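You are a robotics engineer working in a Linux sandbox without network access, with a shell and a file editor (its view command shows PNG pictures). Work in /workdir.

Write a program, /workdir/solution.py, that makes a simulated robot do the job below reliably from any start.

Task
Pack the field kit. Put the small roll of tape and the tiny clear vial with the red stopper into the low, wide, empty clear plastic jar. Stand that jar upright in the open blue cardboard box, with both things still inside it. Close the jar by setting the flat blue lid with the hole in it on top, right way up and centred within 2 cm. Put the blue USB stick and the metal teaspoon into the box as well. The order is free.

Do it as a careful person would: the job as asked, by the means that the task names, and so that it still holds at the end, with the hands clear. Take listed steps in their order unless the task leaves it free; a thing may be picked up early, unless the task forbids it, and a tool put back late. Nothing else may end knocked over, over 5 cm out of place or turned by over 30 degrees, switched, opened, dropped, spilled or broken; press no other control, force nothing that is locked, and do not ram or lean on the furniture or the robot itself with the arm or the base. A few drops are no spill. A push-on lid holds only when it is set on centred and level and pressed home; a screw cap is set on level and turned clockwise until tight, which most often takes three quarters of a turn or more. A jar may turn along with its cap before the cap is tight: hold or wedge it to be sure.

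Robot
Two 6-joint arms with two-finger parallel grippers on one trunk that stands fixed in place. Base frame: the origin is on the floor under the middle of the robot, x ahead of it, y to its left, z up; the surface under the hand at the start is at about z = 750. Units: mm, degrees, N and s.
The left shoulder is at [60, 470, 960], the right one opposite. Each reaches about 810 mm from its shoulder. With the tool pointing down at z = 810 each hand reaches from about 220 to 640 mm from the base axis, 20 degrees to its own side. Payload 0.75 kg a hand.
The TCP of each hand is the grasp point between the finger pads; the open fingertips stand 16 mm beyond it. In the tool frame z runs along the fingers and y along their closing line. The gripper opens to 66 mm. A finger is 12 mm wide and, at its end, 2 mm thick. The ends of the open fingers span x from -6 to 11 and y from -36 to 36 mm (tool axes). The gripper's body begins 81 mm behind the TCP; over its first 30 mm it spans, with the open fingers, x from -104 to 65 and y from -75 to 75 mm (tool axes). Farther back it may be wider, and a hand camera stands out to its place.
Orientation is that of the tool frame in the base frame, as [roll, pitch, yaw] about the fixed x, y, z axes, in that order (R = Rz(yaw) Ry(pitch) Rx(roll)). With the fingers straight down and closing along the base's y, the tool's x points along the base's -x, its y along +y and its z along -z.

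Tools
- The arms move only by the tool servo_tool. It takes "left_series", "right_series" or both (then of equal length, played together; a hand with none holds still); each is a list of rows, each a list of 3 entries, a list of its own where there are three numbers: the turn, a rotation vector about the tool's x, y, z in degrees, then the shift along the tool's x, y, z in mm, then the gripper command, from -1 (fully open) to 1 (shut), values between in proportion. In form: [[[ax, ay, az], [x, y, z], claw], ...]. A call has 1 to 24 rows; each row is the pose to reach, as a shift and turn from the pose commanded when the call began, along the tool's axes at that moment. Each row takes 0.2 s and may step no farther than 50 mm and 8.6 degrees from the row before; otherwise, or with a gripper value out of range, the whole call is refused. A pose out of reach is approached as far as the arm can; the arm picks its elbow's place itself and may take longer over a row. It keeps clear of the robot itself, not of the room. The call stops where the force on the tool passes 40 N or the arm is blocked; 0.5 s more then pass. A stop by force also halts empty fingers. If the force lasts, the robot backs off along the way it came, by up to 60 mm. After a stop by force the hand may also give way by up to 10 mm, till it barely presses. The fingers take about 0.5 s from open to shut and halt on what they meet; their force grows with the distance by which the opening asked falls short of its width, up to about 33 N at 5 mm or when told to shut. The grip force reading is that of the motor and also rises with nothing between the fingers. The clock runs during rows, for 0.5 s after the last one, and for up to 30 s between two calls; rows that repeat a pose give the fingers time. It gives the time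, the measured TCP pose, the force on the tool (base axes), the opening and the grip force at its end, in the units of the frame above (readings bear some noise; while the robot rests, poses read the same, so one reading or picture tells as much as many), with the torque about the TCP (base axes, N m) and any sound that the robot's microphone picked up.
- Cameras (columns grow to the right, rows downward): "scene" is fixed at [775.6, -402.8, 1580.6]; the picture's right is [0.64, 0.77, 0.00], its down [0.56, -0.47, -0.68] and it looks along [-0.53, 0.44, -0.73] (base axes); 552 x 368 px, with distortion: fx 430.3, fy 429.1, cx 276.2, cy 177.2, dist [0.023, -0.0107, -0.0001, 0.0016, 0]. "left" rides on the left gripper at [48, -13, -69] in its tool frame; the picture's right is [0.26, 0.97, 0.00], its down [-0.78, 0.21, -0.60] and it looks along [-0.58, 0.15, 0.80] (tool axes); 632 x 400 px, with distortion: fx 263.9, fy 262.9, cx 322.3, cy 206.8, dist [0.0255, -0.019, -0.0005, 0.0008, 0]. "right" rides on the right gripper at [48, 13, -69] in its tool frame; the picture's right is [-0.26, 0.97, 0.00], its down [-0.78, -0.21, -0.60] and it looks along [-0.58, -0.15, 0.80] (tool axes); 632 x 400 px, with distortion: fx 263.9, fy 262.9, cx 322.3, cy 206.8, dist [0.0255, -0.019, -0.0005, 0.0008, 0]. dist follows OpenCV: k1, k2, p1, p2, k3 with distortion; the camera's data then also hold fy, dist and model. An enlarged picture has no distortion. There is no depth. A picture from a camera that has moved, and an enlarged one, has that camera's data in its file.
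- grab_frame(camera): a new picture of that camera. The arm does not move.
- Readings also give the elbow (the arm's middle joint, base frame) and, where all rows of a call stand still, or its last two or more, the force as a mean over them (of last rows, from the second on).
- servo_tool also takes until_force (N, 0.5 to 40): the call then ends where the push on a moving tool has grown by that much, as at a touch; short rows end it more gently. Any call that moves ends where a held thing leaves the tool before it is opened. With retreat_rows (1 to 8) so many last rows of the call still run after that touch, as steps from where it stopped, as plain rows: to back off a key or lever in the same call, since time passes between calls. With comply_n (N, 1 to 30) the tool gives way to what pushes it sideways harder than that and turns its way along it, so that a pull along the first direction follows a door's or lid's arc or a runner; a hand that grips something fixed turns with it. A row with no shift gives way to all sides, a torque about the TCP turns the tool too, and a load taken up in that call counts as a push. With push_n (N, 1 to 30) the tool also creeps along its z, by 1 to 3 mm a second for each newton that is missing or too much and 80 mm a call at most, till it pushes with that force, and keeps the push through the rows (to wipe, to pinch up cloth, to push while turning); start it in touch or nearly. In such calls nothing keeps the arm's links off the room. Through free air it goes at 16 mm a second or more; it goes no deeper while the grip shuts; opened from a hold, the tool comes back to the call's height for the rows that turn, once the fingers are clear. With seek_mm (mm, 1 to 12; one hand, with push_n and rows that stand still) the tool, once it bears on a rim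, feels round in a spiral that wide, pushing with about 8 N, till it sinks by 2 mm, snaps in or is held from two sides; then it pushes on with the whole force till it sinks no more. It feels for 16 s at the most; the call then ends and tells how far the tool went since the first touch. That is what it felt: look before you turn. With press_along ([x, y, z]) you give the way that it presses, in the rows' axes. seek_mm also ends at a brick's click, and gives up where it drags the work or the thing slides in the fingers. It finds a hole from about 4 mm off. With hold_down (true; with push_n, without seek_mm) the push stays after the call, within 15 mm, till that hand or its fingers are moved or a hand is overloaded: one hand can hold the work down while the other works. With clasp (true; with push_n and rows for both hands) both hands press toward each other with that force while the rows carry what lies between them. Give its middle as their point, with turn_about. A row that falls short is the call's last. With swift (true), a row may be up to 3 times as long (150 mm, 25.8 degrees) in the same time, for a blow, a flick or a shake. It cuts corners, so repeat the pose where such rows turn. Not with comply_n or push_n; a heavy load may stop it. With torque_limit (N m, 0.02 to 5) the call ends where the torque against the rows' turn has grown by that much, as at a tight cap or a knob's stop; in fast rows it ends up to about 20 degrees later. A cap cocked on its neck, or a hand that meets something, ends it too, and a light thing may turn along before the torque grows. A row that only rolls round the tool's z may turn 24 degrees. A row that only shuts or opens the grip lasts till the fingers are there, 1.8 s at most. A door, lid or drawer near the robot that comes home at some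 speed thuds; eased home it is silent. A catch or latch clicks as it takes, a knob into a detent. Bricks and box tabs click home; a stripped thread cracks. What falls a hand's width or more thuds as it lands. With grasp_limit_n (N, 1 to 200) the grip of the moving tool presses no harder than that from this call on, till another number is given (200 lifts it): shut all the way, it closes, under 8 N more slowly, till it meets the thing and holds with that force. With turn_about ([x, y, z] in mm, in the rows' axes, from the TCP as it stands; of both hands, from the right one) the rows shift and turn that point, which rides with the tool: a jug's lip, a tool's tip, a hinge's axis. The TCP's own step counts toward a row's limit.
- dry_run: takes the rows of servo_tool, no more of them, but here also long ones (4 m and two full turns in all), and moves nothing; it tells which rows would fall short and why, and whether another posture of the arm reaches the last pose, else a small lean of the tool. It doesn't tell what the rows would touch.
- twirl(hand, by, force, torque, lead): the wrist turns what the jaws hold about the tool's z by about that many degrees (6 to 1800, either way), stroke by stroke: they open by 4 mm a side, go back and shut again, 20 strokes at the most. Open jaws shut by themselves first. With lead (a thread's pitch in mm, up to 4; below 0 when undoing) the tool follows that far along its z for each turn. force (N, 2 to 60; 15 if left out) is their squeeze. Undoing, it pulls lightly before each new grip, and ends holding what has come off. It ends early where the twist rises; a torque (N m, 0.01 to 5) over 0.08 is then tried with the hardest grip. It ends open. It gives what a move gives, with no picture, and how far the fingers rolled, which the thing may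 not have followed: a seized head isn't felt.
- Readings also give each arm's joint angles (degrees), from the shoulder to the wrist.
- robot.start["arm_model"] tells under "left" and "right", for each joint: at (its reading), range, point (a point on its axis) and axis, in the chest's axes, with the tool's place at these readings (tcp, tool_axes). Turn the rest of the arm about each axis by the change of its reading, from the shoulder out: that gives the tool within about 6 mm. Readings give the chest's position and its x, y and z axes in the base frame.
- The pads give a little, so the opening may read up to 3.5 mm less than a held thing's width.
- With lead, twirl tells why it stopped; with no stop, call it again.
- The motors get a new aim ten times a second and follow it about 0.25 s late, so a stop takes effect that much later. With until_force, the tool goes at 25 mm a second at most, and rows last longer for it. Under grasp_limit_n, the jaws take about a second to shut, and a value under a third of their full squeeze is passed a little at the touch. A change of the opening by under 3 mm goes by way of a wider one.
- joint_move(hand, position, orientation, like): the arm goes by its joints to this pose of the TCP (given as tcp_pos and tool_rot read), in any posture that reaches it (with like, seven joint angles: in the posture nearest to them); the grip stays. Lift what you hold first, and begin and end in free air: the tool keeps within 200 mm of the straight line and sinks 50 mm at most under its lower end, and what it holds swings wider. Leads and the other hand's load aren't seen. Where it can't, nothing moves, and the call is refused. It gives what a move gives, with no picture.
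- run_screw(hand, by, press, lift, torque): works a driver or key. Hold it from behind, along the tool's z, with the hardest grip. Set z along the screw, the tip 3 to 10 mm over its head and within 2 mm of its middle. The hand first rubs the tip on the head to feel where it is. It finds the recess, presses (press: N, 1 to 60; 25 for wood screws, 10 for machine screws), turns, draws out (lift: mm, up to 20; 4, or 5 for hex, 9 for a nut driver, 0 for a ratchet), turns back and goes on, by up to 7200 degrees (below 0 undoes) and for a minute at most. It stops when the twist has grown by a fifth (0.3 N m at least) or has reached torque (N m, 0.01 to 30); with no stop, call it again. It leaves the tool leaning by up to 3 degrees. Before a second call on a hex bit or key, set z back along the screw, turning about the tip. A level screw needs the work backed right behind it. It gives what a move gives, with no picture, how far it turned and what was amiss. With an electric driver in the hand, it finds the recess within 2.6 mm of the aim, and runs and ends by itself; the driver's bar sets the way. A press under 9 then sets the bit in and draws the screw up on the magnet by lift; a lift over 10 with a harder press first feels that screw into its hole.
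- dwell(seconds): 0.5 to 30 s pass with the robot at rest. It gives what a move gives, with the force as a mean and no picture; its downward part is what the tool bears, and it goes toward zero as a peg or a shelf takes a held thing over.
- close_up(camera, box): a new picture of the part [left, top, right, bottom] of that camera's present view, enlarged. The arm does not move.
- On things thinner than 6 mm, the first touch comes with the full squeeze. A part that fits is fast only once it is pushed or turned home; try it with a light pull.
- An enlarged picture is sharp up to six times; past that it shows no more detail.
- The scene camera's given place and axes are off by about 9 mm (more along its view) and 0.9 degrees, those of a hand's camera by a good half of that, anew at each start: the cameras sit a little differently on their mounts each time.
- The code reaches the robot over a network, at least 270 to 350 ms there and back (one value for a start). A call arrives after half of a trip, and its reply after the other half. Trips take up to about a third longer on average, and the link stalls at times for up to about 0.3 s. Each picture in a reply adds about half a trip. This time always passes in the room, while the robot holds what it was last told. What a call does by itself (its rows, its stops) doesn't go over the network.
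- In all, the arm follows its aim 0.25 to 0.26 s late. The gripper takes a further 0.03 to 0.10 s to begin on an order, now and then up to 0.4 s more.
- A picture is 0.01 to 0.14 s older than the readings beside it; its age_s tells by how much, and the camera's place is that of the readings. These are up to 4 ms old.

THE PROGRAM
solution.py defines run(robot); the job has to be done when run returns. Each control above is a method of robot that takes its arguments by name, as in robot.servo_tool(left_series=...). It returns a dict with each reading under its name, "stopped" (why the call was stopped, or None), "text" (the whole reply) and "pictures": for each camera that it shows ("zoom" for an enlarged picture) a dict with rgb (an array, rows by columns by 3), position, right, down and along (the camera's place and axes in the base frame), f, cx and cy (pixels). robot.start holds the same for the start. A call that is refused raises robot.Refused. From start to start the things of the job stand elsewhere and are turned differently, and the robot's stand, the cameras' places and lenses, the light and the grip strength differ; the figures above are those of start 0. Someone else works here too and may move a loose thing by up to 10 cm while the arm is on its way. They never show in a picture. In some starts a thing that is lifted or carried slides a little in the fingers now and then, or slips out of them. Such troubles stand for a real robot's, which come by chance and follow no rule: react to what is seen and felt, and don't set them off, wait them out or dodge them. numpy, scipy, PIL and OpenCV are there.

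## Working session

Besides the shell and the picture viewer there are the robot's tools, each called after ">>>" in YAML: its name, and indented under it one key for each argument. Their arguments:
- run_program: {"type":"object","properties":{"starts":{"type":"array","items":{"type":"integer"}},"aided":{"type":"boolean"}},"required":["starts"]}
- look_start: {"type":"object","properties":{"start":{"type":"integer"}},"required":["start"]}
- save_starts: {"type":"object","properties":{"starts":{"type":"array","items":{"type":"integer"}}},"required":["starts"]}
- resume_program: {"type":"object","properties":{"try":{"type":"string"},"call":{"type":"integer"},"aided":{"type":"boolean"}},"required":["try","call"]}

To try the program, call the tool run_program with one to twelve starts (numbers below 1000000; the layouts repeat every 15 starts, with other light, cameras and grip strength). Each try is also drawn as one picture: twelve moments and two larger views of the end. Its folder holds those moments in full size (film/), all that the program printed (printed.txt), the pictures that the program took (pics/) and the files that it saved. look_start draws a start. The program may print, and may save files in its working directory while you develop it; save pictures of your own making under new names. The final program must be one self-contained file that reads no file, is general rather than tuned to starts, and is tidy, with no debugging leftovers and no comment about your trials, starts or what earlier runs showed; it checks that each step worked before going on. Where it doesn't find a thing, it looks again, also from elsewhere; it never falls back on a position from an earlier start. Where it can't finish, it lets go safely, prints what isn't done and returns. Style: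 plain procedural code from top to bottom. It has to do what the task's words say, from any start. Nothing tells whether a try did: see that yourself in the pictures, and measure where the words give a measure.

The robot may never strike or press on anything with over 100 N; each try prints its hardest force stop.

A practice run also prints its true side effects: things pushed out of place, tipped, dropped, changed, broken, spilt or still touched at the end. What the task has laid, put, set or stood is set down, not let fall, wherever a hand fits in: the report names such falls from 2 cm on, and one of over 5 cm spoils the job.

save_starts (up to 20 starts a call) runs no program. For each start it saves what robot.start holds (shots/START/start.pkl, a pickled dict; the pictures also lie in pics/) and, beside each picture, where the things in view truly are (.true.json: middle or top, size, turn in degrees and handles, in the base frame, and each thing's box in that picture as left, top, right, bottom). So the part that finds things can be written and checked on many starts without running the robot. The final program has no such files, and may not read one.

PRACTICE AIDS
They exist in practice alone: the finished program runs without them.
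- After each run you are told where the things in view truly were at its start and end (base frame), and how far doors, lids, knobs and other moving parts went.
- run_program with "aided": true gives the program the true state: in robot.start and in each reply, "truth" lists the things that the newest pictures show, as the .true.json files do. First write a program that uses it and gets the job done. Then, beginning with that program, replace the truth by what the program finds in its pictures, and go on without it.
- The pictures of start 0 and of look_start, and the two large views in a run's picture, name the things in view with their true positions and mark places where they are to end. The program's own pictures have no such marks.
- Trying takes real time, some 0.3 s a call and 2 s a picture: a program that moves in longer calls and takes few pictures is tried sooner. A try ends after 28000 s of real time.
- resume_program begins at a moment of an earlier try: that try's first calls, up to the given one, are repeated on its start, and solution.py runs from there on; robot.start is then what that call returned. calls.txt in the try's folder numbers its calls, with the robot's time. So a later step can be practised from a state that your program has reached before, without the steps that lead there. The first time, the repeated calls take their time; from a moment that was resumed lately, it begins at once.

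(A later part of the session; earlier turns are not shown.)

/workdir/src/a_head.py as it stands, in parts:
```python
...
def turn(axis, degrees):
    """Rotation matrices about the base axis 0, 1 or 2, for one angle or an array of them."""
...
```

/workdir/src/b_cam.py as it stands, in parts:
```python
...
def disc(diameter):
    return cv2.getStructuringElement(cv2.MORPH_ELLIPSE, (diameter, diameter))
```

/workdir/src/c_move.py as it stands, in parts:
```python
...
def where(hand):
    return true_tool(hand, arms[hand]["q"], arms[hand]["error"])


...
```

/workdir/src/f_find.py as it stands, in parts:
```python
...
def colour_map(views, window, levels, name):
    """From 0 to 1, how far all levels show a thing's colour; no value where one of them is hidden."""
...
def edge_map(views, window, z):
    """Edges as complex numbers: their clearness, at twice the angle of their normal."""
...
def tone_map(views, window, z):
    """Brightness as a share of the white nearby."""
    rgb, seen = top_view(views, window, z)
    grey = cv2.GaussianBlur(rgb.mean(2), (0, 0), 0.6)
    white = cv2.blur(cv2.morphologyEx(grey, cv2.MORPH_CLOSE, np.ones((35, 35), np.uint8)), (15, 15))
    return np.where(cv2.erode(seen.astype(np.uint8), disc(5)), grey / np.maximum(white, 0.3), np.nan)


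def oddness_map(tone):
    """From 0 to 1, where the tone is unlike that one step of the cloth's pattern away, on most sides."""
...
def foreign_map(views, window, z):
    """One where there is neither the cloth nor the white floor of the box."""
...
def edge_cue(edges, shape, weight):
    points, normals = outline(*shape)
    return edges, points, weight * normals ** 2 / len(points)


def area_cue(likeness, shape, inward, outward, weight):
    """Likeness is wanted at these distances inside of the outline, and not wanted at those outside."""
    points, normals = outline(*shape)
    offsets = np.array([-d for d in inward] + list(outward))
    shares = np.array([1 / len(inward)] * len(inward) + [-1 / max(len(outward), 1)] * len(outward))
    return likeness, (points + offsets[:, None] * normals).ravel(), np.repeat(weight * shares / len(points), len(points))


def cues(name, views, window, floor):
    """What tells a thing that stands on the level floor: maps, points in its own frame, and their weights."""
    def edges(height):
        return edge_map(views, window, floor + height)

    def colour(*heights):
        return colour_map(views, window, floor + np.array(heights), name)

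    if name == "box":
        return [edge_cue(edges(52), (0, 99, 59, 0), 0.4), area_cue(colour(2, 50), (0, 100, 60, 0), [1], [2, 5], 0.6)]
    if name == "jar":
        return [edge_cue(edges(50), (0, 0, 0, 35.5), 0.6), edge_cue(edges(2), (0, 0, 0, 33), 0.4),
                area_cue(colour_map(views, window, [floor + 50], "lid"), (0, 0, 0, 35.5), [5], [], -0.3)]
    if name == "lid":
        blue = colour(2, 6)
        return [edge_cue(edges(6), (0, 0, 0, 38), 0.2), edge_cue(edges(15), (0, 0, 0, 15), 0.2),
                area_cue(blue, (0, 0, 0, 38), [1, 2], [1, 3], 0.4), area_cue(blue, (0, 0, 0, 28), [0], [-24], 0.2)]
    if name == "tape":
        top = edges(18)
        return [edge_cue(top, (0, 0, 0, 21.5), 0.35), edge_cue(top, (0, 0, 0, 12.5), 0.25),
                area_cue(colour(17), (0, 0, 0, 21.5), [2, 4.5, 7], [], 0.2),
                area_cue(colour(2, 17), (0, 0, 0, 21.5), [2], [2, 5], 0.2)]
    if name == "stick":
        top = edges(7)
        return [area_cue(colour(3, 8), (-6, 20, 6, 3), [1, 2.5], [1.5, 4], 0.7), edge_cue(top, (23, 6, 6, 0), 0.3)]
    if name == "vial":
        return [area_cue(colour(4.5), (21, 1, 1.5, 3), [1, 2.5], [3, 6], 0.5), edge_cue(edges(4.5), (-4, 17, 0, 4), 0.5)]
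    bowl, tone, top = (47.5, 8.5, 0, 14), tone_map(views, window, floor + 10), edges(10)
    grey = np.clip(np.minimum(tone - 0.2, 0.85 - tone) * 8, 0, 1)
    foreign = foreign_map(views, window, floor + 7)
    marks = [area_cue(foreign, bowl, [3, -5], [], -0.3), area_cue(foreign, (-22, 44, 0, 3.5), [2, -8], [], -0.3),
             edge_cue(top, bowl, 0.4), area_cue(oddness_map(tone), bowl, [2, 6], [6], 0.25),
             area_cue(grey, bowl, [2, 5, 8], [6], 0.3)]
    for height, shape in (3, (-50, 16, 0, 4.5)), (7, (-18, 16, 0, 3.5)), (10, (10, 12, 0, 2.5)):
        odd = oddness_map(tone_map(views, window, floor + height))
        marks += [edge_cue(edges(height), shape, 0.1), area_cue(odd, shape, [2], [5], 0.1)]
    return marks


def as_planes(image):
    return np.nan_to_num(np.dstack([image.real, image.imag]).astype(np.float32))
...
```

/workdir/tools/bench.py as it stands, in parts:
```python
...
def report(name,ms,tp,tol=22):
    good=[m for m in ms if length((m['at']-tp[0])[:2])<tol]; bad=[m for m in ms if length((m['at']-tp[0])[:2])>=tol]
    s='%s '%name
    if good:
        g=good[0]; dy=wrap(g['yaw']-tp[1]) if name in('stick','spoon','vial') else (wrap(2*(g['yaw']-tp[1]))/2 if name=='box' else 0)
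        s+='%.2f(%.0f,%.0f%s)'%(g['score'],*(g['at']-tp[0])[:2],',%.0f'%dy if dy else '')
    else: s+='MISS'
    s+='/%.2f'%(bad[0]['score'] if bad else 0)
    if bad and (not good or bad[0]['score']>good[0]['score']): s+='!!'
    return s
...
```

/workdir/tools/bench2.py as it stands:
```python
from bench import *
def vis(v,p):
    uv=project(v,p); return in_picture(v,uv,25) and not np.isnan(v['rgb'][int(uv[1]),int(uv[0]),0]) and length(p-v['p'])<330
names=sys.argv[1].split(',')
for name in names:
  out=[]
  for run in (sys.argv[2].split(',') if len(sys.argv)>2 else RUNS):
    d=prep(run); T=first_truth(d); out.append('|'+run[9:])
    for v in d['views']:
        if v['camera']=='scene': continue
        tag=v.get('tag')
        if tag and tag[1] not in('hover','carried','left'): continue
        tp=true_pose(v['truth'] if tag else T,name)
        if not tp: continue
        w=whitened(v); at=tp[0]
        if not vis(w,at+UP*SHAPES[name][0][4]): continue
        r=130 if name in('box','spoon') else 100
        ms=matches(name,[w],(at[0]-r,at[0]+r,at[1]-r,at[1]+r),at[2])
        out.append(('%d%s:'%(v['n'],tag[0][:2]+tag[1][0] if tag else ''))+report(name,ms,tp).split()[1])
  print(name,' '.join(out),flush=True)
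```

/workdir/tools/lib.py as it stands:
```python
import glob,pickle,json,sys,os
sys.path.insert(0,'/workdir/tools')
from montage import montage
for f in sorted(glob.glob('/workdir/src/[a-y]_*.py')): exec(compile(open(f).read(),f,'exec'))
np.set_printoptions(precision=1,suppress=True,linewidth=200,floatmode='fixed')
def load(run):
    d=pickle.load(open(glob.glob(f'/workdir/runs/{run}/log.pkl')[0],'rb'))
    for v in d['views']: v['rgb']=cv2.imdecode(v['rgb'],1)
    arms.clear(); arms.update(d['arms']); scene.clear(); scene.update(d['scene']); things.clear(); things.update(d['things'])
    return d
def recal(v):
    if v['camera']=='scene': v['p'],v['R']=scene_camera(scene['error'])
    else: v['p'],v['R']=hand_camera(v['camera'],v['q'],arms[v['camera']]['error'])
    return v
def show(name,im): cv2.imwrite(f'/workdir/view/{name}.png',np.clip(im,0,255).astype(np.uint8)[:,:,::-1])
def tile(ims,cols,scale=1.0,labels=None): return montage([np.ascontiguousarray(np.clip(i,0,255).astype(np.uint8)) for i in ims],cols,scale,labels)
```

```bash
cd /workdir; python3 - <<'E'
s=open('src/f_find.py').read()
a=s.index('def cues')
s=s[:a]+'''def cues(name, views, window, floor):
    """Two groups of marks that together tell a thing standing on the level floor: maps, points and weights."""
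    def edges(height):
        return edge_map(views, window, floor + height)

    def colour(*heights):
        return colour_map(views, window, floor + np.array(heights), name)

    if name == "box":
        return [[edge_cue(edges(52), (0, 99, 59, 0), 1)], [area_cue(colour(2, 50), (0, 100, 60, 0), [1], [2, 5], 1)]]
    if name == "jar":
        blue = area_cue(colour_map(views, window, [floor + 50], "lid"), (0, 0, 0, 35.5), [5], [], -0.7)
        rim = edges(50)
        return [[edge_cue(rim, (0, 0, 0, 35.5), 1), blue],
                [edge_cue(rim, (0, 0, 0, 35.5), 0.4), edge_cue(edges(2), (0, 0, 0, 33), 0.8)]]
    if name == "lid":
        blue = colour(2, 6)
        return [[edge_cue(edges(6), (0, 0, 0, 37.5), 0.5), edge_cue(edges(15), (0, 0, 0, 15), 0.5)],
                [area_cue(blue, (0, 0, 0, 38), [1, 2], [1, 3], 0.7), area_cue(blue, (0, 0, 0, 28), [0], [-24], 0.3)]]
    if name == "tape":
        top = edges(18)
        return [[edge_cue(top, (0, 0, 0, 21.5), 0.6), edge_cue(top, (0, 0, 0, 12.5), 0.4)],
                [area_cue(colour(17), (0, 0, 0, 21.5), [2, 4.5, 7], [], 0.3), edge_cue(top, (0, 0, 0, 12.5), 0.3),
                 area_cue(colour(2, 17), (0, 0, 0, 21.5), [2], [2, 5], 0.4)]]
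    if name == "stick":
        top, body = edges(7), (-6, 20, 6, 3)
        return [[area_cue(colour(3, 8), body, [1, 2.5], [1.5, 4], 1)],
                [edge_cue(top, body, 0.6), edge_cue(top, (23, 6, 6, 0), 0.4)]]
    if name == "vial":
        return [[area_cue(colour(4.5), (21, 1, 1.5, 3), [1, 2.5], [3, 6], 1)], [edge_cue(edges(4.5), (-4, 17, 0, 4), 1)]]
    shape, tone = (47.5, 8.5, 0, 14), tone_map(views, window, floor + 10)
    grey, foreign = np.clip(np.minimum(tone - 0.2, 0.85 - tone) * 8, 0, 1), foreign_map(views, window, floor + 7)
    bowl = [edge_cue(edges(10), shape, 0.7), area_cue(oddness_map(tone), shape, [2, 6], [6], 0.4),
            area_cue(grey, shape, [2, 5, 8], [6], 0.5), area_cue(foreign, shape, [3, -5], [], -0.5)]
    handle = [area_cue(foreign, (-22, 44, 0, 3.5), [2, -8], [], -0.6)]
    for height, shape in (3, (-50, 16, 0, 4.5)), (7, (-18, 16, 0, 3.5)), (10, (10, 12, 0, 2.5)):
        odd = oddness_map(tone_map(views, window, floor + height))
        handle += [edge_cue(edges(height), shape, 0.25), area_cue(odd, shape, [2], [5], 0.25)]
    return [bowl, handle]


def turned(points, weights, spin):
    """Marks turned by a complex number. The weights of edges turn along, by twice the angle."""
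    return points * spin, weights * spin ** 2 if np.iscomplexobj(weights) else weights


def both(scores):
    return np.sqrt(np.maximum(scores[0], 0) * np.maximum(scores[1], 0))


def rough_score(planes, points, weights):
    """The score of one set of marks at every place of a map with 2 mm to the pixel."""
    size = int(np.abs(points).max() / 2) + 1
    kernel, cells = np.zeros((2 * size + 1, 2 * size + 1), complex), np.round(points / 2) + size * (1 + 1j)
    np.add.at(kernel, (cells.real.astype(int), cells.imag.astype(int)), weights)
    return sum(cv2.filter2D(planes[..., k], -1, part, borderType=cv2.BORDER_CONSTANT)
               for k, part in enumerate((kernel.real, kernel.imag)) if part.any())


def rough_matches(groups, yaws, count):
    """The best few poses on a grid of 2 mm: the place in the maps, as a complex number, and the turn."""
    groups = [[(cv2.GaussianBlur(np.nan_to_num(planes), (0, 0), 0.8)[::2, ::2], points, weights)
               for planes, points, weights in group] for group in groups]
    best = best_yaw = 0
    for yaw in yaws:
        spin = np.exp(1j * np.radians(yaw))
        score = both([sum(rough_score(planes, *turned(points, weights, spin)) for planes, points, weights in group)
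                      for group in groups])
        best, best_yaw = np.maximum(best, score), np.where(score > best, yaw, best_yaw)
    rows, columns = np.nonzero(best == cv2.dilate(best, disc(7)))
    order = np.argsort(-best[rows, columns])[:count]
    return [(2 * (rows[k] + 1j * columns[k]), best_yaw[rows[k], columns[k]]) for k in order]


def fine_score(group, places, yaws):
    """The score of a group of marks at each pose, and the share of the marks that is in view."""
    total, in_view = 0, []
    for planes, points, weights in group:
        points, weights = turned(points, weights, np.exp(1j * np.radians(yaws))[:, None])
        at = (places[:, None] + points).astype(np.complex64)
        values = cv2.remap(planes, at.imag, at.real, cv2.INTER_LINEAR, borderValue=[np.nan] * 2) @ [1, 1j]
        total = total + np.nansum((values * np.conj(weights)).real, 1)
        in_view.append(1 - np.isnan(values).mean(1))
    return total, np.mean(in_view, 0)


def fine_match(groups, place, yaw, yaw_step):
    moves = np.stack(np.meshgrid(*[[0, -1, 1]] * 3), -1).reshape(-1, 3)
    for step in (1.5, 1, 1, 0.5, 0.5, 0.25):
        places, yaws = place + step * (moves[:, 0] + 1j * moves[:, 1]), yaw + step * yaw_step / 3 * moves[:, 2]
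        scores, in_view = np.swapaxes([fine_score(group, places, yaws) for group in groups], 0, 1)
        k = np.argmax(both(scores))
        place, yaw = places[k], yaws[k]
    return both(scores / np.maximum(in_view, 0.6) ** 0.7)[k], place, yaw


def matches(name, views, window, floor):
    """The poses at which a thing best fits the views within a window, the best one first."""
    groups = [[(np.dstack([image.real, image.imag]).astype(np.float32), points, weights)
               for image, points, weights in group] for group in cues(name, views, window, floor)]
    yaw_step = {"box": 3, "spoon": 5, "stick": 10, "vial": 8}.get(name, 360)
    found = []
    for place, yaw in rough_matches(groups, np.arange(0, 180 if name == "box" else 360, yaw_step), 8):
        score, place, yaw = fine_match(groups, place, yaw, yaw_step % 360)
        found.append({"score": score, "at": np.array([window[0] + place.real, window[2] + place.imag, floor]), "yaw": yaw})
    return sorted(found, key=lambda match: -match["score"])


'''
open('src/f_find.py','w').write(s)
E
cd tools; sed -i "s/s+='%.2f(%.0f,%.0f%s)'/s+='%.2f(%.0f,%.0f%s)'/" bench.py
(python3 bench.py > /tmp/o1 &  python3 bench2.py spoon,jar,vial,tape > /tmp/o2; wait); sed 's/0\././g' /tmp/o1; sed 's/0\././g;s/([^)]*)//g' /tmp/o2
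```

```text
start3 box .94(-4,-4,-0)/.54 jar .69(-1,-4)/.40 tape .87(-2,-2)/.45 lid .90(-2,-2)/.28 stick .82(-1,-3,-1)/.37 spoon .61(-4,-4,-1)/.54 vial .91(-2,-3,-2)/.40 33s
start0 box .97(-4,0,-0)/.57 jar .62(-1,-2)/.47 tape .94(-2,-0)/.46 lid .95(-2,-1)/.38 stick .84(-2,-1,0)/.43 spoon .70(-5,-2,1)/.55 vial 1.04(-2,1)/.41 37s
start5 box .96(-6,5,0)/.42 jar .65(-8,6)/.40 tape .90(-9,4)/.49 lid .96(-7,3)/.40 stick .83(-8,5,1)/.38 spoon .69(-4,4,-1)/.52 vial 1.04(-8,7)/.58 31s
start16 box .96(3,3,1)/.58 jar .77(3,4)/.37 tape .90(2,3)/.52 lid .96(3,4)/.37 stick .81(2,4,-0)/.36 spoon .77(5,4,1)/.57 vial 1.01(2,4)/.48 29s
start17 box .98(0,-1,-0)/.56 jar .73(5,-5)/.40 tape .93(6,-1)/.50 lid .98(4,-1)/.38 stick .84(4,-3,-1)/.42 spoon .80(-1,-1,-1)/.51 vial 1.03(4,-3)/.51 28s
start19 box .94(-3,0)/.61 jar .81(-2,2)/.43 tape .85(-3,1)/.52 lid .97(-2,2)/.45 stick .88(-2,2,-0)/.38 spoon .67(-1,1)/.56 vial 1.02(-3,1)/.47 33s
start21 box .96(5,0,-0)/.63 jar .73(7,-2)/.41 tape .92(8,-0)/.50 lid .96(8,-0)/.39 stick .84(6,-1,0)/.37 spoon .58(6,1,-0)/.46 vial 1.03(6,-1)/.42 29s
start22 box .96(-2,-0,0)/.55 jar .82(0,1)/.36 tape .88(0,1)/.45 lid .95(0,1)/.33 stick .78(0,1,-0)/.34 spoon .66(-0,2,-1)/.57 vial .98(-1,0,1)/.58 32s
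start24 box .97(1,-1,1)/.63 jar .72(0,1)/.41 tape .92(-2,-2)/.50 lid .99(1,-1)/.36 stick .84(-0,-2,1)/.35 spoon .71(0,1,0)/.52 vial 1.03(-1,0,1)/.48 27s
start25 box .99(7,-1)/.57 jar .72(7,-2)/.36 tape .93(8,-2)/.46 lid .90(8,-3)/.29 stick .77(9,-2)/.38 spoon .80(7,-1,0)/.51 vial 1.04(7,1)/.46 37s
start26 box .98(5,1)/.61 jar .63(7,-1)/.39 tape .82(7,-1)/.49 lid .93(7,-0)/.31 stick .79(6,-1,-0)/.43 spoon .72(5,2,-0)/.45 vial 1.02(6,1)/.34 33s
start27 box .97(-2,-2,-1)/.56 jar .72(4,-6)/.35 tape .93(4,-2)/.45 lid .87(4,-3)/.24 stick .84(4,-5,-1)/.38 spoon .78(-4,-4,-0)/.49 vial .99(3,-1)/.58 36s
start28 box .96(5,-4,-0)/.56 jar .68(6,-10)/.42 tape .94(7,-6)/.50 lid .93(7,-6)/.32 stick .74(8,-6,0)/.43 spoon .70(3,-6,0)/.48 vial 1.03(7,-4)/.61 34s
spoon |3 8:.56/.52 11:.64/.45 13:.73/.57 |0 8:.78/.45 9:.78/.48 10:.78/.54 13:.57/.58!! 14:.64/.51 30sph:.65/.52 40spl:.76/.44 52stl:.73/.47 64jal:.69/.42 76tal:.79/.43 88vil:.77/.44 90lih:.40/.37 96lic:MISS/.33!! 100lil:MISS/.34!! |5 7:.74/.52 8:.49/.50!! 9:.48/.52!! 13:.45/.47!! 28sph:.79/.47 38spl:1.04/.46 50stl:.84/.60 52sth:.76/.77!! 58stc:MISS/.68!! 62stl:.87/.56 70jac:.57/.54 74jal:.49/.42 82tac:.84/.47 86tal:MISS/.46!! 94tac:.74/.55 98tal:.50/.48 110tal:.43/.43!! 122vil:.56/.46 134vil:.57/.45 142lic:.34/.45!! 146lil:MISS/.44!! |16 7:.76/.47 |17 6:.74/.48 |19 8:.77/.41 |21 |22 7:.78/.52 |24 |25 8:.77/.48 |26 7:.58/.58!! |27 8:.67/.51 |28 6:.71/.51
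jar |3 |0 54jah:.85/.39 64jal:.85/.35 72tac:.58/.35 76tal:.83/.26 84vic:.76/.22 88vil:.81/.25 96lic:MISS/.31!! 100lil:MISS/.32!! |5 17:.57/.35 40sth:.49/.37 64jah:.70/.29 74jal:.60/.30 82tac:.61/.32 86tal:.69/.34 94tac:.64/.34 98tal:.67/.35 106tac:.73/.33 110tal:.66/.37 118vic:.62/.37 122vil:.66/.37 130vic:.58/.36 134vil:.64/.38 142lic:MISS/.33!! 146lil:MISS/.33!! |16 |17 10:.56/.37 |19 12:.70/.36 |21 9:.56/.33 10:.63/.33 |22 11:.71/.33 |24 10:.70/.32 |25 12:.68/.36 |26 |27 |28
vial |3 19:1.02/.39 |0 20:1.02/.38 42sth:.99/.36 54jah:1.02/.49 78vih:1.04/.41 88vil:.99/.71 96lic:.24/.18 100lil:.41/.32 |5 17:.79/.31 40sth:.98/.34 76tah:.67/.33 112vih:1.10/.42 124vih:.85/.65 134vil:.87/.38 142lic:MISS/.00!! 146lil:MISS/.00!! |16 10:.83/.27 11:1.00/.45 |17 9:.98/.29 10:1.01/.39 |19 11:.98/.30 |21 9:.96/.32 |22 10:.98/.34 11:1.03/.45 |24 9:.98/.31 10:1.02/.44 |25 11:.96/.33 12:1.03/.31 |26 10:.88/.14 11:.99/.34 |27 11:.97/.35 12:1.02/.42 |28 9:.97/.33 10:1.02/.30
tape |3 14:.97/.25 15:.92/.20 16:.89/.25 |0 15:.91/.25 16:.78/.21 17:.91/.24 20:.70/.22 21:.92/.23 66tah:.91/.21 76tal:1.03/.31 84vic:.79/.29 88vil:.78/.32 96lic:.22/.27!! 100lil:.38/.30 |5 15:.86/.24 16:.91/.22 19:.87/.21 20:.85/.22 76tah:.80/.28 88tah:.80/.22 100tah:.71/.20 136lih:.79/.21 |16 9:.92/.34 11:.76/.26 |17 |19 10:.93/.25 12:.91/.22 |21 |22 9:.94/.22 11:.91/.24 |24 8:.94/.20 |25 11:.89/.42 |26 9:.54/.27 |27 |28 7:.87/.47 9:.90/.44
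```

```bash
cd /workdir && ls -la . src tools && cat tools/build.sh && cat src/a_head.py
```

```text
.:
total 76
drwxr-xr-x 10 agent agent  4096 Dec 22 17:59 .
drwxr-xr-x 22 root  root   4096 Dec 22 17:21 ..
drwxr-xr-x  2 agent agent  4096 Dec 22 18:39 __pycache__
drwxr-xr-x  2 agent agent  4096 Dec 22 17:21 pics
drwxr-xr-x 19 agent agent  4096 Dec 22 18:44 runs
drwxr-xr-x 17 agent agent  4096 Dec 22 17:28 shots
-rw-r--r--  1 agent agent 36690 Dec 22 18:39 solution.py
drwxr-xr-x  2 agent agent  4096 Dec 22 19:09 src
drwxr-xr-x  3 agent agent  4096 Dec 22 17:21 start0
drwxr-xr-x  2 agent agent  4096 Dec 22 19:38 tools
drwxr-xr-x  2 agent agent  4096 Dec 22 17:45 view

src:
total 68
drwxr-xr-x  2 agent agent  4096 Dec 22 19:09 .
drwxr-xr-x 10 agent agent  4096 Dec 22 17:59 ..
-rw-r--r--  1 agent agent  5280 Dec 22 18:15 a_head.py
-rw-r--r--  1 agent agent  4075 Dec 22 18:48 b_cam.py
-rw-r--r--  1 agent agent  5869 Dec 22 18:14 c_move.py
-rw-r--r--  1 agent agent  8747 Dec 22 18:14 d_cal.py
-rw-r--r--  1 agent agent 11803 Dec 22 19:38 f_find.py
-rw-r--r--  1 agent agent  7443 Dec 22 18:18 g_plan.py
-rw-r--r--  1 agent agent  2393 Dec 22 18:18 h_steps.py
-rw-r--r--  1 agent agent   755 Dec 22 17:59 y_begin.py

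tools:
total 128
drwxr-xr-x  2 agent agent 4096 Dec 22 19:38 .
drwxr-xr-x 10 agent agent 4096 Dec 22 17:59 ..
-rw-r--r--  1 agent agent 2533 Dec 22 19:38 bench.py
-rw-r--r--  1 agent agent  935 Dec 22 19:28 bench2.py
-rwxr-xr-x  1 agent agent  262 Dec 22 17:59 build.sh
-rw-r--r--  1 agent agent 1664 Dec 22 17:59 dbg_tail.py
-rw-r--r--  1 agent agent 1393 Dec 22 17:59 exp3.py
-rw-r--r--  1 agent agent 1797 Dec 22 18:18 exp5.py
-rw-r--r--  1 agent agent  492 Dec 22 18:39 exp6.py
-rw-r--r--  1 agent agent 3029 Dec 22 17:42 geo.py
-rw-r--r--  1 agent agent  990 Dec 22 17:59 lib.py
-rw-r--r--  1 agent agent  940 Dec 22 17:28 montage.py
-rw-r--r--  1 agent agent 3881 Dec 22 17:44 reg.py
-rw-r--r--  1 agent agent 1306 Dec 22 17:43 t1.py
-rw-r--r--  1 agent agent 1444 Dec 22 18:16 t10.py
-rw-r--r--  1 agent agent  588 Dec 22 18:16 t11.py
-rw-r--r--  1 agent agent  379 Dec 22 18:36 t12.py
-rw-r--r--  1 agent agent 1330 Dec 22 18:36 t13.py
-rw-r--r--  1 agent agent  405 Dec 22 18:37 t14.py
-rw-r--r--  1 agent agent  463 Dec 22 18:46 t15.py
-rw-r--r--  1 agent agent 1065 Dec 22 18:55 t16.py
-rw-r--r--  1 agent agent 1369 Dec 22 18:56 t17.py
-rw-r--r--  1 agent agent  744 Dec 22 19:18 t18.py
-rw-r--r--  1 agent agent  948 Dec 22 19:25 t19.py
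-rw-r--r--  1 agent agent 1793 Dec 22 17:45 t2.py
-rw-r--r--  1 agent agent 1435 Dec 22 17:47 t3.py
-rw-r--r--  1 agent agent 2063 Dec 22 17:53 t4.py
-rw-r--r--  1 agent agent 1779 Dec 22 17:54 t5.py
-rw-r--r--  1 agent agent 1316 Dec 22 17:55 t6.py
-rw-r--r--  1 agent agent 1268 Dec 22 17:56 t7.py
-rw-r--r--  1 agent agent  728 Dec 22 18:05 t8.py
-rw-r--r--  1 agent agent  537 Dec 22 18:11 t9.py
#!/bin/bash
cd /workdir
case "$1" in
 final) cat src/[a-z]_*.py > solution.py;;
 dev) cat src/[a-z]_*.py tools/dbg_tail.py $2 > solution.py;;
 *) cat src/[a-y]_*.py $1 tools/dbg_tail.py > solution.py;;
esac
python3 -m py_compile solution.py && wc -l solution.py
"""Packs the field kit: jar into the box, tape and vial into the jar, stick and spoon into the box, lid on the jar.

The arms and cameras are first calibrated against each other on the triangles of the tablecloth. After that every
thing is found by fitting its shape in the pictures, looked at again just before it is gripped and while it is held,
and checked where it has been set down. Units are mm and degrees, places are in the base frame.
"""
import cv2
import numpy as np
from scipy.optimize import least_squares
from scipy.spatial import cKDTree
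from scipy.spatial.transform import Rotation

TABLE = 750.0
CARRY = TABLE + 75  # the level of a thing's underside while it is carried
WORK_AREA = (150, 780, -560, 560)
UP = np.array([0.0, 0.0, 1.0])
TIP = np.array([3.0, 0.0, 16.0])  # the middle between the fingertips' ends, in the tool frame
SIDE = {"left": 1, "right": -1}

# Each part of a thing is an upright prism over a rounded rectangle, given in the thing's own frame:
# middle along x, half length and half width without the rounding, radius of the rounding, height.
SHAPES = {"box": [(0, 100, 60, 0, 52)],
          "jar": [(0, 0, 0, 36, 50)],
          "tape": [(0, 0, 0, 21.5, 18)],
          "lid": [(0, 0, 0, 38, 8), (0, 0, 0, 15.5, 15)],
          "vial": [(0, 20.5, 0, 4.5, 9)],
          "stick": [(0, 21, 0, 9, 9)],
          "spoon": [(47, 8, 0, 14.5, 10), (-20, 45, 0, 5, 14)]}
WALL = {"box": 4, "jar": 2}

# Where the pads bear in the thing's frame, how much lower the fingertips end, the width held, the opening for it.
GRIPS = {"spoon": ((0, 0, 8), 7, 6, 32),
         "stick": ((-5, 0, 4.5), 2.5, 18, 42),
         "jar": ((0, 35, 43), 11, 1, 22),
         "tape": ((0, 16.5, 14), 6, 10, 27),
         "vial": ((0, 0, 4), 3.3, 8, 28),
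         "lid": ((0, 0, 12), 3.5, 31, 54)}
HOME = {"spoon": "box", "stick": "box", "jar": "box", "tape": "jar", "vial": "jar", "lid": "jar"}

# What is learnt while the program runs.
arms = {}
scene = {}
things = {}


# ---------------------------------------------------------------- geometry

def turn(axis, degrees):
    """Rotation matrices about the base axis 0, 1 or 2, for one angle or an array of them."""
    a = np.radians(np.asarray(degrees, float))
    i, j = (axis + 1) % 3, (axis + 2) % 3
    R = np.zeros(a.shape + (3, 3))
    R[..., axis, axis] = 1
    R[..., i, i] = R[..., j, j] = np.cos(a)
    R[..., j, i] = np.sin(a)
    R[..., i, j] = -np.sin(a)
    return R


def from_vector(degrees):
    return Rotation.from_rotvec(degrees, degrees=True).as_matrix()


def to_vector(R):
    return Rotation.from_matrix(R).as_rotvec(degrees=True)


def length(v):
    return np.linalg.norm(v, axis=-1)


def bearing(v):
    return np.degrees(np.arctan2(v[..., 1], v[..., 0]))


def wrap(degrees):
    return (degrees + 180) % 360 - 180


def shoulder(hand):
    return np.array([60.0, 470.0 * SIDE[hand], 960.0])


def forward(hand, q):
    """TCP and tool axes for the joint angles: heading, shoulder, elbow, forearm roll, wrist pitch, tool roll."""
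    q = np.asarray(q, float)
    upper = turn(2, q[..., 0]) @ turn(1, q[..., 1])
    fore = upper @ turn(1, q[..., 2] - 90)
    R = fore @ turn(0, q[..., 3]) @ turn(1, q[..., 4]) @ turn(0, q[..., 5]) @ turn(1, 90)
    return shoulder(hand) + upper @ [60.0, 0.0, 300.0] + 300 * fore[..., 0] + 200 * R[..., 2], R


def inverse(hand, p, R):
    """Joint angles, elbow up, for TCP poses. Beyond its reach the arm comes out stretched."""
    wrist = p - 200 * R[..., 2] - shoulder(hand)
    upper, bend, d = np.hypot(60, 300), np.degrees(np.arctan2(60, 300)), length(wrist)
    elbow = np.degrees(np.arccos(np.clip((d * d - upper ** 2 - 300 ** 2) / (600 * upper), -1, 1)))
    lift = np.degrees(np.arccos(np.clip((d * d + upper ** 2 - 300 ** 2) / (2 * d * upper), -1, 1)))
    q = [bearing(wrist), np.degrees(np.arccos(wrist[..., 2] / d)) - lift - bend, elbow + bend]
    M = np.swapaxes(turn(2, q[0]) @ turn(1, q[1] + q[2] - 90), -1, -2) @ R @ turn(1, -90)
    q += [np.degrees(np.arctan2(M[..., 1, 0], -M[..., 2, 0])), np.degrees(np.arccos(np.clip(M[..., 0, 0], -1, 1))),
          np.degrees(np.arctan2(M[..., 0, 1], M[..., 0, 2]))]
    return np.stack(q, -1)


def true_tool(hand, q, error):
    """The true TCP and tool axes at the joint readings q.

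    error holds the offsets of the six joints, the shift (3) and tilt (2) of the arm's foot, and the shift (3) and
    turn (3) of the camera on its mount.
    """
    tcp, tool = forward(hand, q + error[:6])
    tilt = from_vector([error[9], error[10], 0])
    return shoulder(hand) + error[6:9] + (tcp - shoulder(hand)) @ tilt.T, tilt @ tool


def joints_for(hand, p, R):
    """The joint readings at which the tool is truly at these poses."""
    error = arms[hand]["error"]
    tilt = from_vector([error[9], error[10], 0])
    return inverse(hand, (p - shoulder(hand) - error[6:9]) @ tilt + shoulder(hand), tilt.T @ R) - error[:6]


def within_reach(q):
    return np.all((q > [-120, -60, 30, -80, 14, -168]) & (q < [120, 66, 168, 80, 118, 168]), -1)


def pointing(heading, lean=0.0, spin=0.0):
    """Tool axes with the fingers down, their ends leaning toward the heading, spun about their own axis."""
    return turn(2, heading) @ turn(1, -np.asarray(lean, float)) @ turn(2, spin) @ turn(1, 180)
```

```bash
cd /workdir && cat src/b_cam.py src/c_move.py
```

```text
# ---------------------------------------------------------------- cameras

def as_given(picture):
    """A view: the picture with its lens and with the camera's place as the robot gives it."""
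    R = Rotation.from_matrix(np.array([picture[k] for k in ("right", "down", "along")], float).T).as_matrix()
    K = np.array([[picture["f"], 0, picture["cx"]], [0, picture.get("fy", picture["f"]), picture["cy"]], [0, 0, 1.0]])
    return {"rgb": picture["rgb"], "K": K, "dist": np.array(picture.get("dist", np.zeros(5)), float),
            "p": np.array(picture["position"], float), "R": R}


def read_joints(hand, view):
    """The joint readings at which a hand's view, as given, was taken."""
    p, R = arms[hand]["mount"]
    tool = view["R"] @ R.T
    return inverse(hand, view["p"] - tool @ p, tool)


def hand_camera(hand, q, error):
    """True place and axes of a hand's camera at the joint readings q."""
    tcp, tool = true_tool(hand, q, error)
    p, R = arms[hand]["mount"]
    return tcp + tool @ (p + error[11:14]), tool @ from_vector(error[14:17]) @ R


def scene_camera(error):
    return scene["p"] + error[:3], from_vector(error[3:]) @ scene["R"]


def corrected(camera, picture):
    view = as_given(picture)
    view["camera"] = camera
    if camera == "scene":
        view["p"], view["R"] = scene_camera(scene["error"])
    else:
        view["q"] = read_joints(camera, view)
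        view["p"], view["R"] = hand_camera(camera, view["q"], arms[camera]["error"])
    return view


def photo(robot, camera):
    return corrected(camera, robot.grab_frame(camera=camera)["pictures"][camera])


def enlarged(robot, camera, box):
    return corrected(camera, robot.close_up(camera=camera, box=[int(v) for v in box])["pictures"]["zoom"])


def scene_tiles(robot):
    """Threefold enlargements of all parts of the scene picture that show the work area."""
    height, width = scene["view"]["rgb"].shape[:2]
    uv = project(scene["view"], grid(WORK_AREA, TABLE, 20))
    boxes = [[(width - 6) * i / 3, (height - 4) * j / 3, (width - 6) * (i + 1) / 3 + 6, (height - 4) * (j + 1) / 3 + 4]
             for j in range(3) for i in range(3)]
    return [enlarged(robot, "scene", b) for b in boxes if np.all((uv > b[:2]) & (uv < b[2:]), -1).sum() > 3]


def project(view, points):
    """Pixels of points; those far outside the lens's field land far outside the picture."""
    d = (np.asarray(points, float) - view["p"]) @ view["R"]
    x, y = d[..., 0] / np.maximum(d[..., 2], 1e-3), d[..., 1] / np.maximum(d[..., 2], 1e-3)
    k1, k2, p1, p2 = view["dist"][:4]
    r2 = x * x + y * y
    g = 1 + k1 * r2 + k2 * r2 * r2
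    uv = np.stack([x * g + 2 * p1 * x * y + p2 * (r2 + 2 * x * x), y * g + 2 * p2 * x * y + p1 * (r2 + 2 * y * y)], -1)
    return np.where((r2 < 3)[..., None], uv * view["K"].diagonal()[:2] + view["K"][:2, 2], -9999)


def in_picture(view, uv, margin=0):
    height, width = view["rgb"].shape[:2]
    return np.all((uv >= margin) & (uv <= [width - 1 - margin, height - 1 - margin]), -1)


def on_level(p, rays, z):
    """Where rays from the point p meet the level z."""
    return p + rays * ((z - p[..., 2]) / np.minimum(rays[..., 2], -1e-3))[..., None]


def grid(window, z, step=1.0):
    """Points on the level z over a window (x from, x to, y from, y to); rows run along x."""
    x, y = np.meshgrid(np.arange(window[0], window[1], step), np.arange(window[2], window[3], step), indexing="ij")
    return np.stack([x, y, np.full_like(x, z)], -1)


def sample(views, points):
    """The colours at an array of points (rows by columns by 3), and where any of the views holds them."""
    colours = np.zeros(points.shape, np.float32)
    seen = np.zeros(points.shape[:2], bool)
    for view in views:
        uv = project(view, points).astype(np.float32)
        inside = in_picture(view, uv)
        colours[inside] = cv2.remap(view["rgb"], uv[..., 0], uv[..., 1], cv2.INTER_LINEAR)[inside]
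        seen |= inside
    return colours, seen


def disc(diameter):
    return cv2.getStructuringElement(cv2.MORPH_ELLIPSE, (diameter, diameter))


# ---------------------------------------------------------------- moving the soft arms

def note(reply):
    """Keeps the readings of a reply."""
    for hand, arm in arms.items():
        arm["read"] = (np.array(reply[hand + "_tcp_pos"], float),
                       Rotation.from_euler("xyz", reply[hand + "_tool_rot"], degrees=True).as_matrix())
        arm["q"] = inverse(hand, *arm["read"])
        arm["width"] = reply[hand + "_grip_width"]


def where(hand):
    return true_tool(hand, arms[hand]["q"], arms[hand]["error"])


def go_by_joints(robot, hand, p, R):
    """An absolute command, after which the commanded pose is known again."""
    angles = Rotation.from_matrix(R).as_euler("xyz", degrees=True)
    note(robot.joint_move(hand=hand, position=[float(v) for v in p], orientation=[float(v) for v in angles]))
    arms[hand].update(command=inverse(hand, p, R), lost=False)


def in_short_steps(hand, commands):
    """Puts further commands between those that lie too far apart for one row."""
    commands = np.vstack([arms[hand]["command"], commands])
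    ps, Rs = forward(hand, commands)
    steps = np.maximum(length(np.diff(ps, axis=0)) / 45, length(to_vector(Rs[1:] @ np.swapaxes(Rs[:-1], 1, 2))) / 8)
    return np.vstack([np.linspace(a, b, int(n) + 2)[1:] for a, b, n in zip(commands, commands[1:], steps)])


def play(robot, hand, commands, **options):
    """Sends joint commands as rows of tool poses. False if the arm was stopped."""
    arm = arms[hand]
    commands = in_short_steps(hand, commands)
    for first in range(0, len(commands), 24):
        p0, R0 = forward(hand, arm["command"])
        ps, Rs = forward(hand, commands[first:first + 24])
        rows = [[to_vector(R0.T @ R).tolist(), ((p - p0) @ R0).tolist(), arm["claw"]] for p, R in zip(ps, Rs)]
        reply = robot.servo_tool(**{hand + "_series": rows}, **options)
        note(reply)
        arm["command"] = commands[first:first + 24][-1]
        if reply["stopped"]:
            arm.update(command=arm["q"] - arm["lag"].mean(0), lost=True)
            return False
    return True


def eased(rows):
    t = np.linspace(0, 1, int(max(2, np.ceil(1.5 * rows))) + 1)[1:, None]
    return t * t * (3 - 2 * t)


def straight_path(hand, q0, p, R, speed):
    """Joint readings, one set for each row, that take the wrist straight to its goal and keep a held thing level."""
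    p0, R0 = true_tool(hand, q0, arms[hand]["error"])
    change = joints_for(hand, p, R) - q0
    rough_yaw = change[0] - change[5]
    twist = R @ R0.T
    yaw = rough_yaw + wrap(np.degrees(np.arctan2(twist[1, 0] - twist[0, 1], twist[0, 0] + twist[1, 1])) - rough_yaw)
    tilt = to_vector(turn(2, -yaw) @ twist)
    t = eased(max(length(p - p0) / speed, np.hypot(yaw, length(tilt)) / min(6, speed / 3)))
    Rs = turn(2, yaw * t[:, 0]) @ from_vector(t * tilt) @ R0
    swing = 200 * (Rs[..., 2] - R0[:, 2] - t * (R[:, 2] - R0[:, 2])) * [1, 1, 0]
    return joints_for(hand, p0 + t * (p - p0) + swing, Rs)


def joint_path(hand, p, R):
    """Joint readings that go evenly to a pose, raised where the tool would dip on the way."""
    q0, p0 = arms[hand]["q"], where(hand)[0]
    change = joints_for(hand, p, R) - q0
    t = eased(max(length(p - p0) / 35, length(change[3:]) / 7))
    ps, Rs = true_tool(hand, q0 + t * change, arms[hand]["error"])
    ps[:, 2] = np.maximum(ps[:, 2], min(p[2], p0[2]))
    return joints_for(hand, ps, Rs)


def follow(robot, hand, path, touching):
    """Leads each joint by the lag that its friction causes, and ends with the commands that keep it at rest."""
    arm = arms[hand]
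    resting = arm["lag"].mean(0)
    lag, way, last, commands = arm["q"] - arm["command"], np.zeros(6), arm["q"], []
    for q in path:
        moving = np.abs(q - last) > 0.04
        way = np.where(moving, np.sign(q - last), way)
        last = np.where(moving, q, last)
        wanted = np.where(way > 0, arm["lag"][0], np.where(way < 0, arm["lag"][1], lag))
        lag = lag + np.clip(wanted - lag, -1.2, 1.2)
        commands.append(q - lag)
    commands += [path[-1] - wanted] * 3 + [path[-1] - resting]
    moved = np.abs(path[-1] - path[max(0, len(path) - 6)]) + np.abs(path[-1] - arm["q"]) / 4 > 0.3
    if not play(robot, hand, np.array(commands)):
        return False
    short = arm["q"] - path[-1]
    if not touching and np.abs(short).max() < 1.2:
        arm["lag"] += 0.4 * short * moved * [way > 0, way < 0]
    return True


def move(robot, hand, p, R=None, speed=35.0, within=None, touching=False):
    """Takes the tool truly to a pose, at up to speed mm a row. Returns how far it ends from there."""
    R = where(hand)[1] if R is None else R
    for _ in range(4):
        if not follow(robot, hand, straight_path(hand, arms[hand]["q"], p, R, speed), touching):
            break
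        if within is None or length(where(hand)[0] - p) < within:
            break
    return length(where(hand)[0] - p)


def rise(robot, hand, z, speed=20.0):
    """Lifts the tool straight up, if its fingertips are under the level z."""
    p, R = where(hand)
    missing = z - (p + R @ TIP)[2]
    if missing > 5:
        move(robot, hand, p + missing * UP, R, speed)


def travel(robot, hand, p, R):
    """Takes an empty hand to a pose high over the things on the table."""
    rise(robot, hand, TABLE + 85)
    if arms[hand]["lost"]:
        go_by_joints(robot, hand, *forward(hand, arms[hand]["command"]))
    follow(robot, hand, joint_path(hand, p, R), False)


def set_fingers(robot, hand, opening, **options):
    """Opens or shuts the fingers where they are. Returns the opening that they read."""
    arms[hand]["claw"] = float(np.clip(1 - opening / 33, -1, 1))
    play(robot, hand, np.array([arms[hand]["command"]] * 5), **options)
    return arms[hand]["width"]


def parking_pose(hand):
    return np.array([230.0, 470.0 * SIDE[hand], 960.0]), pointing(0.0)
```

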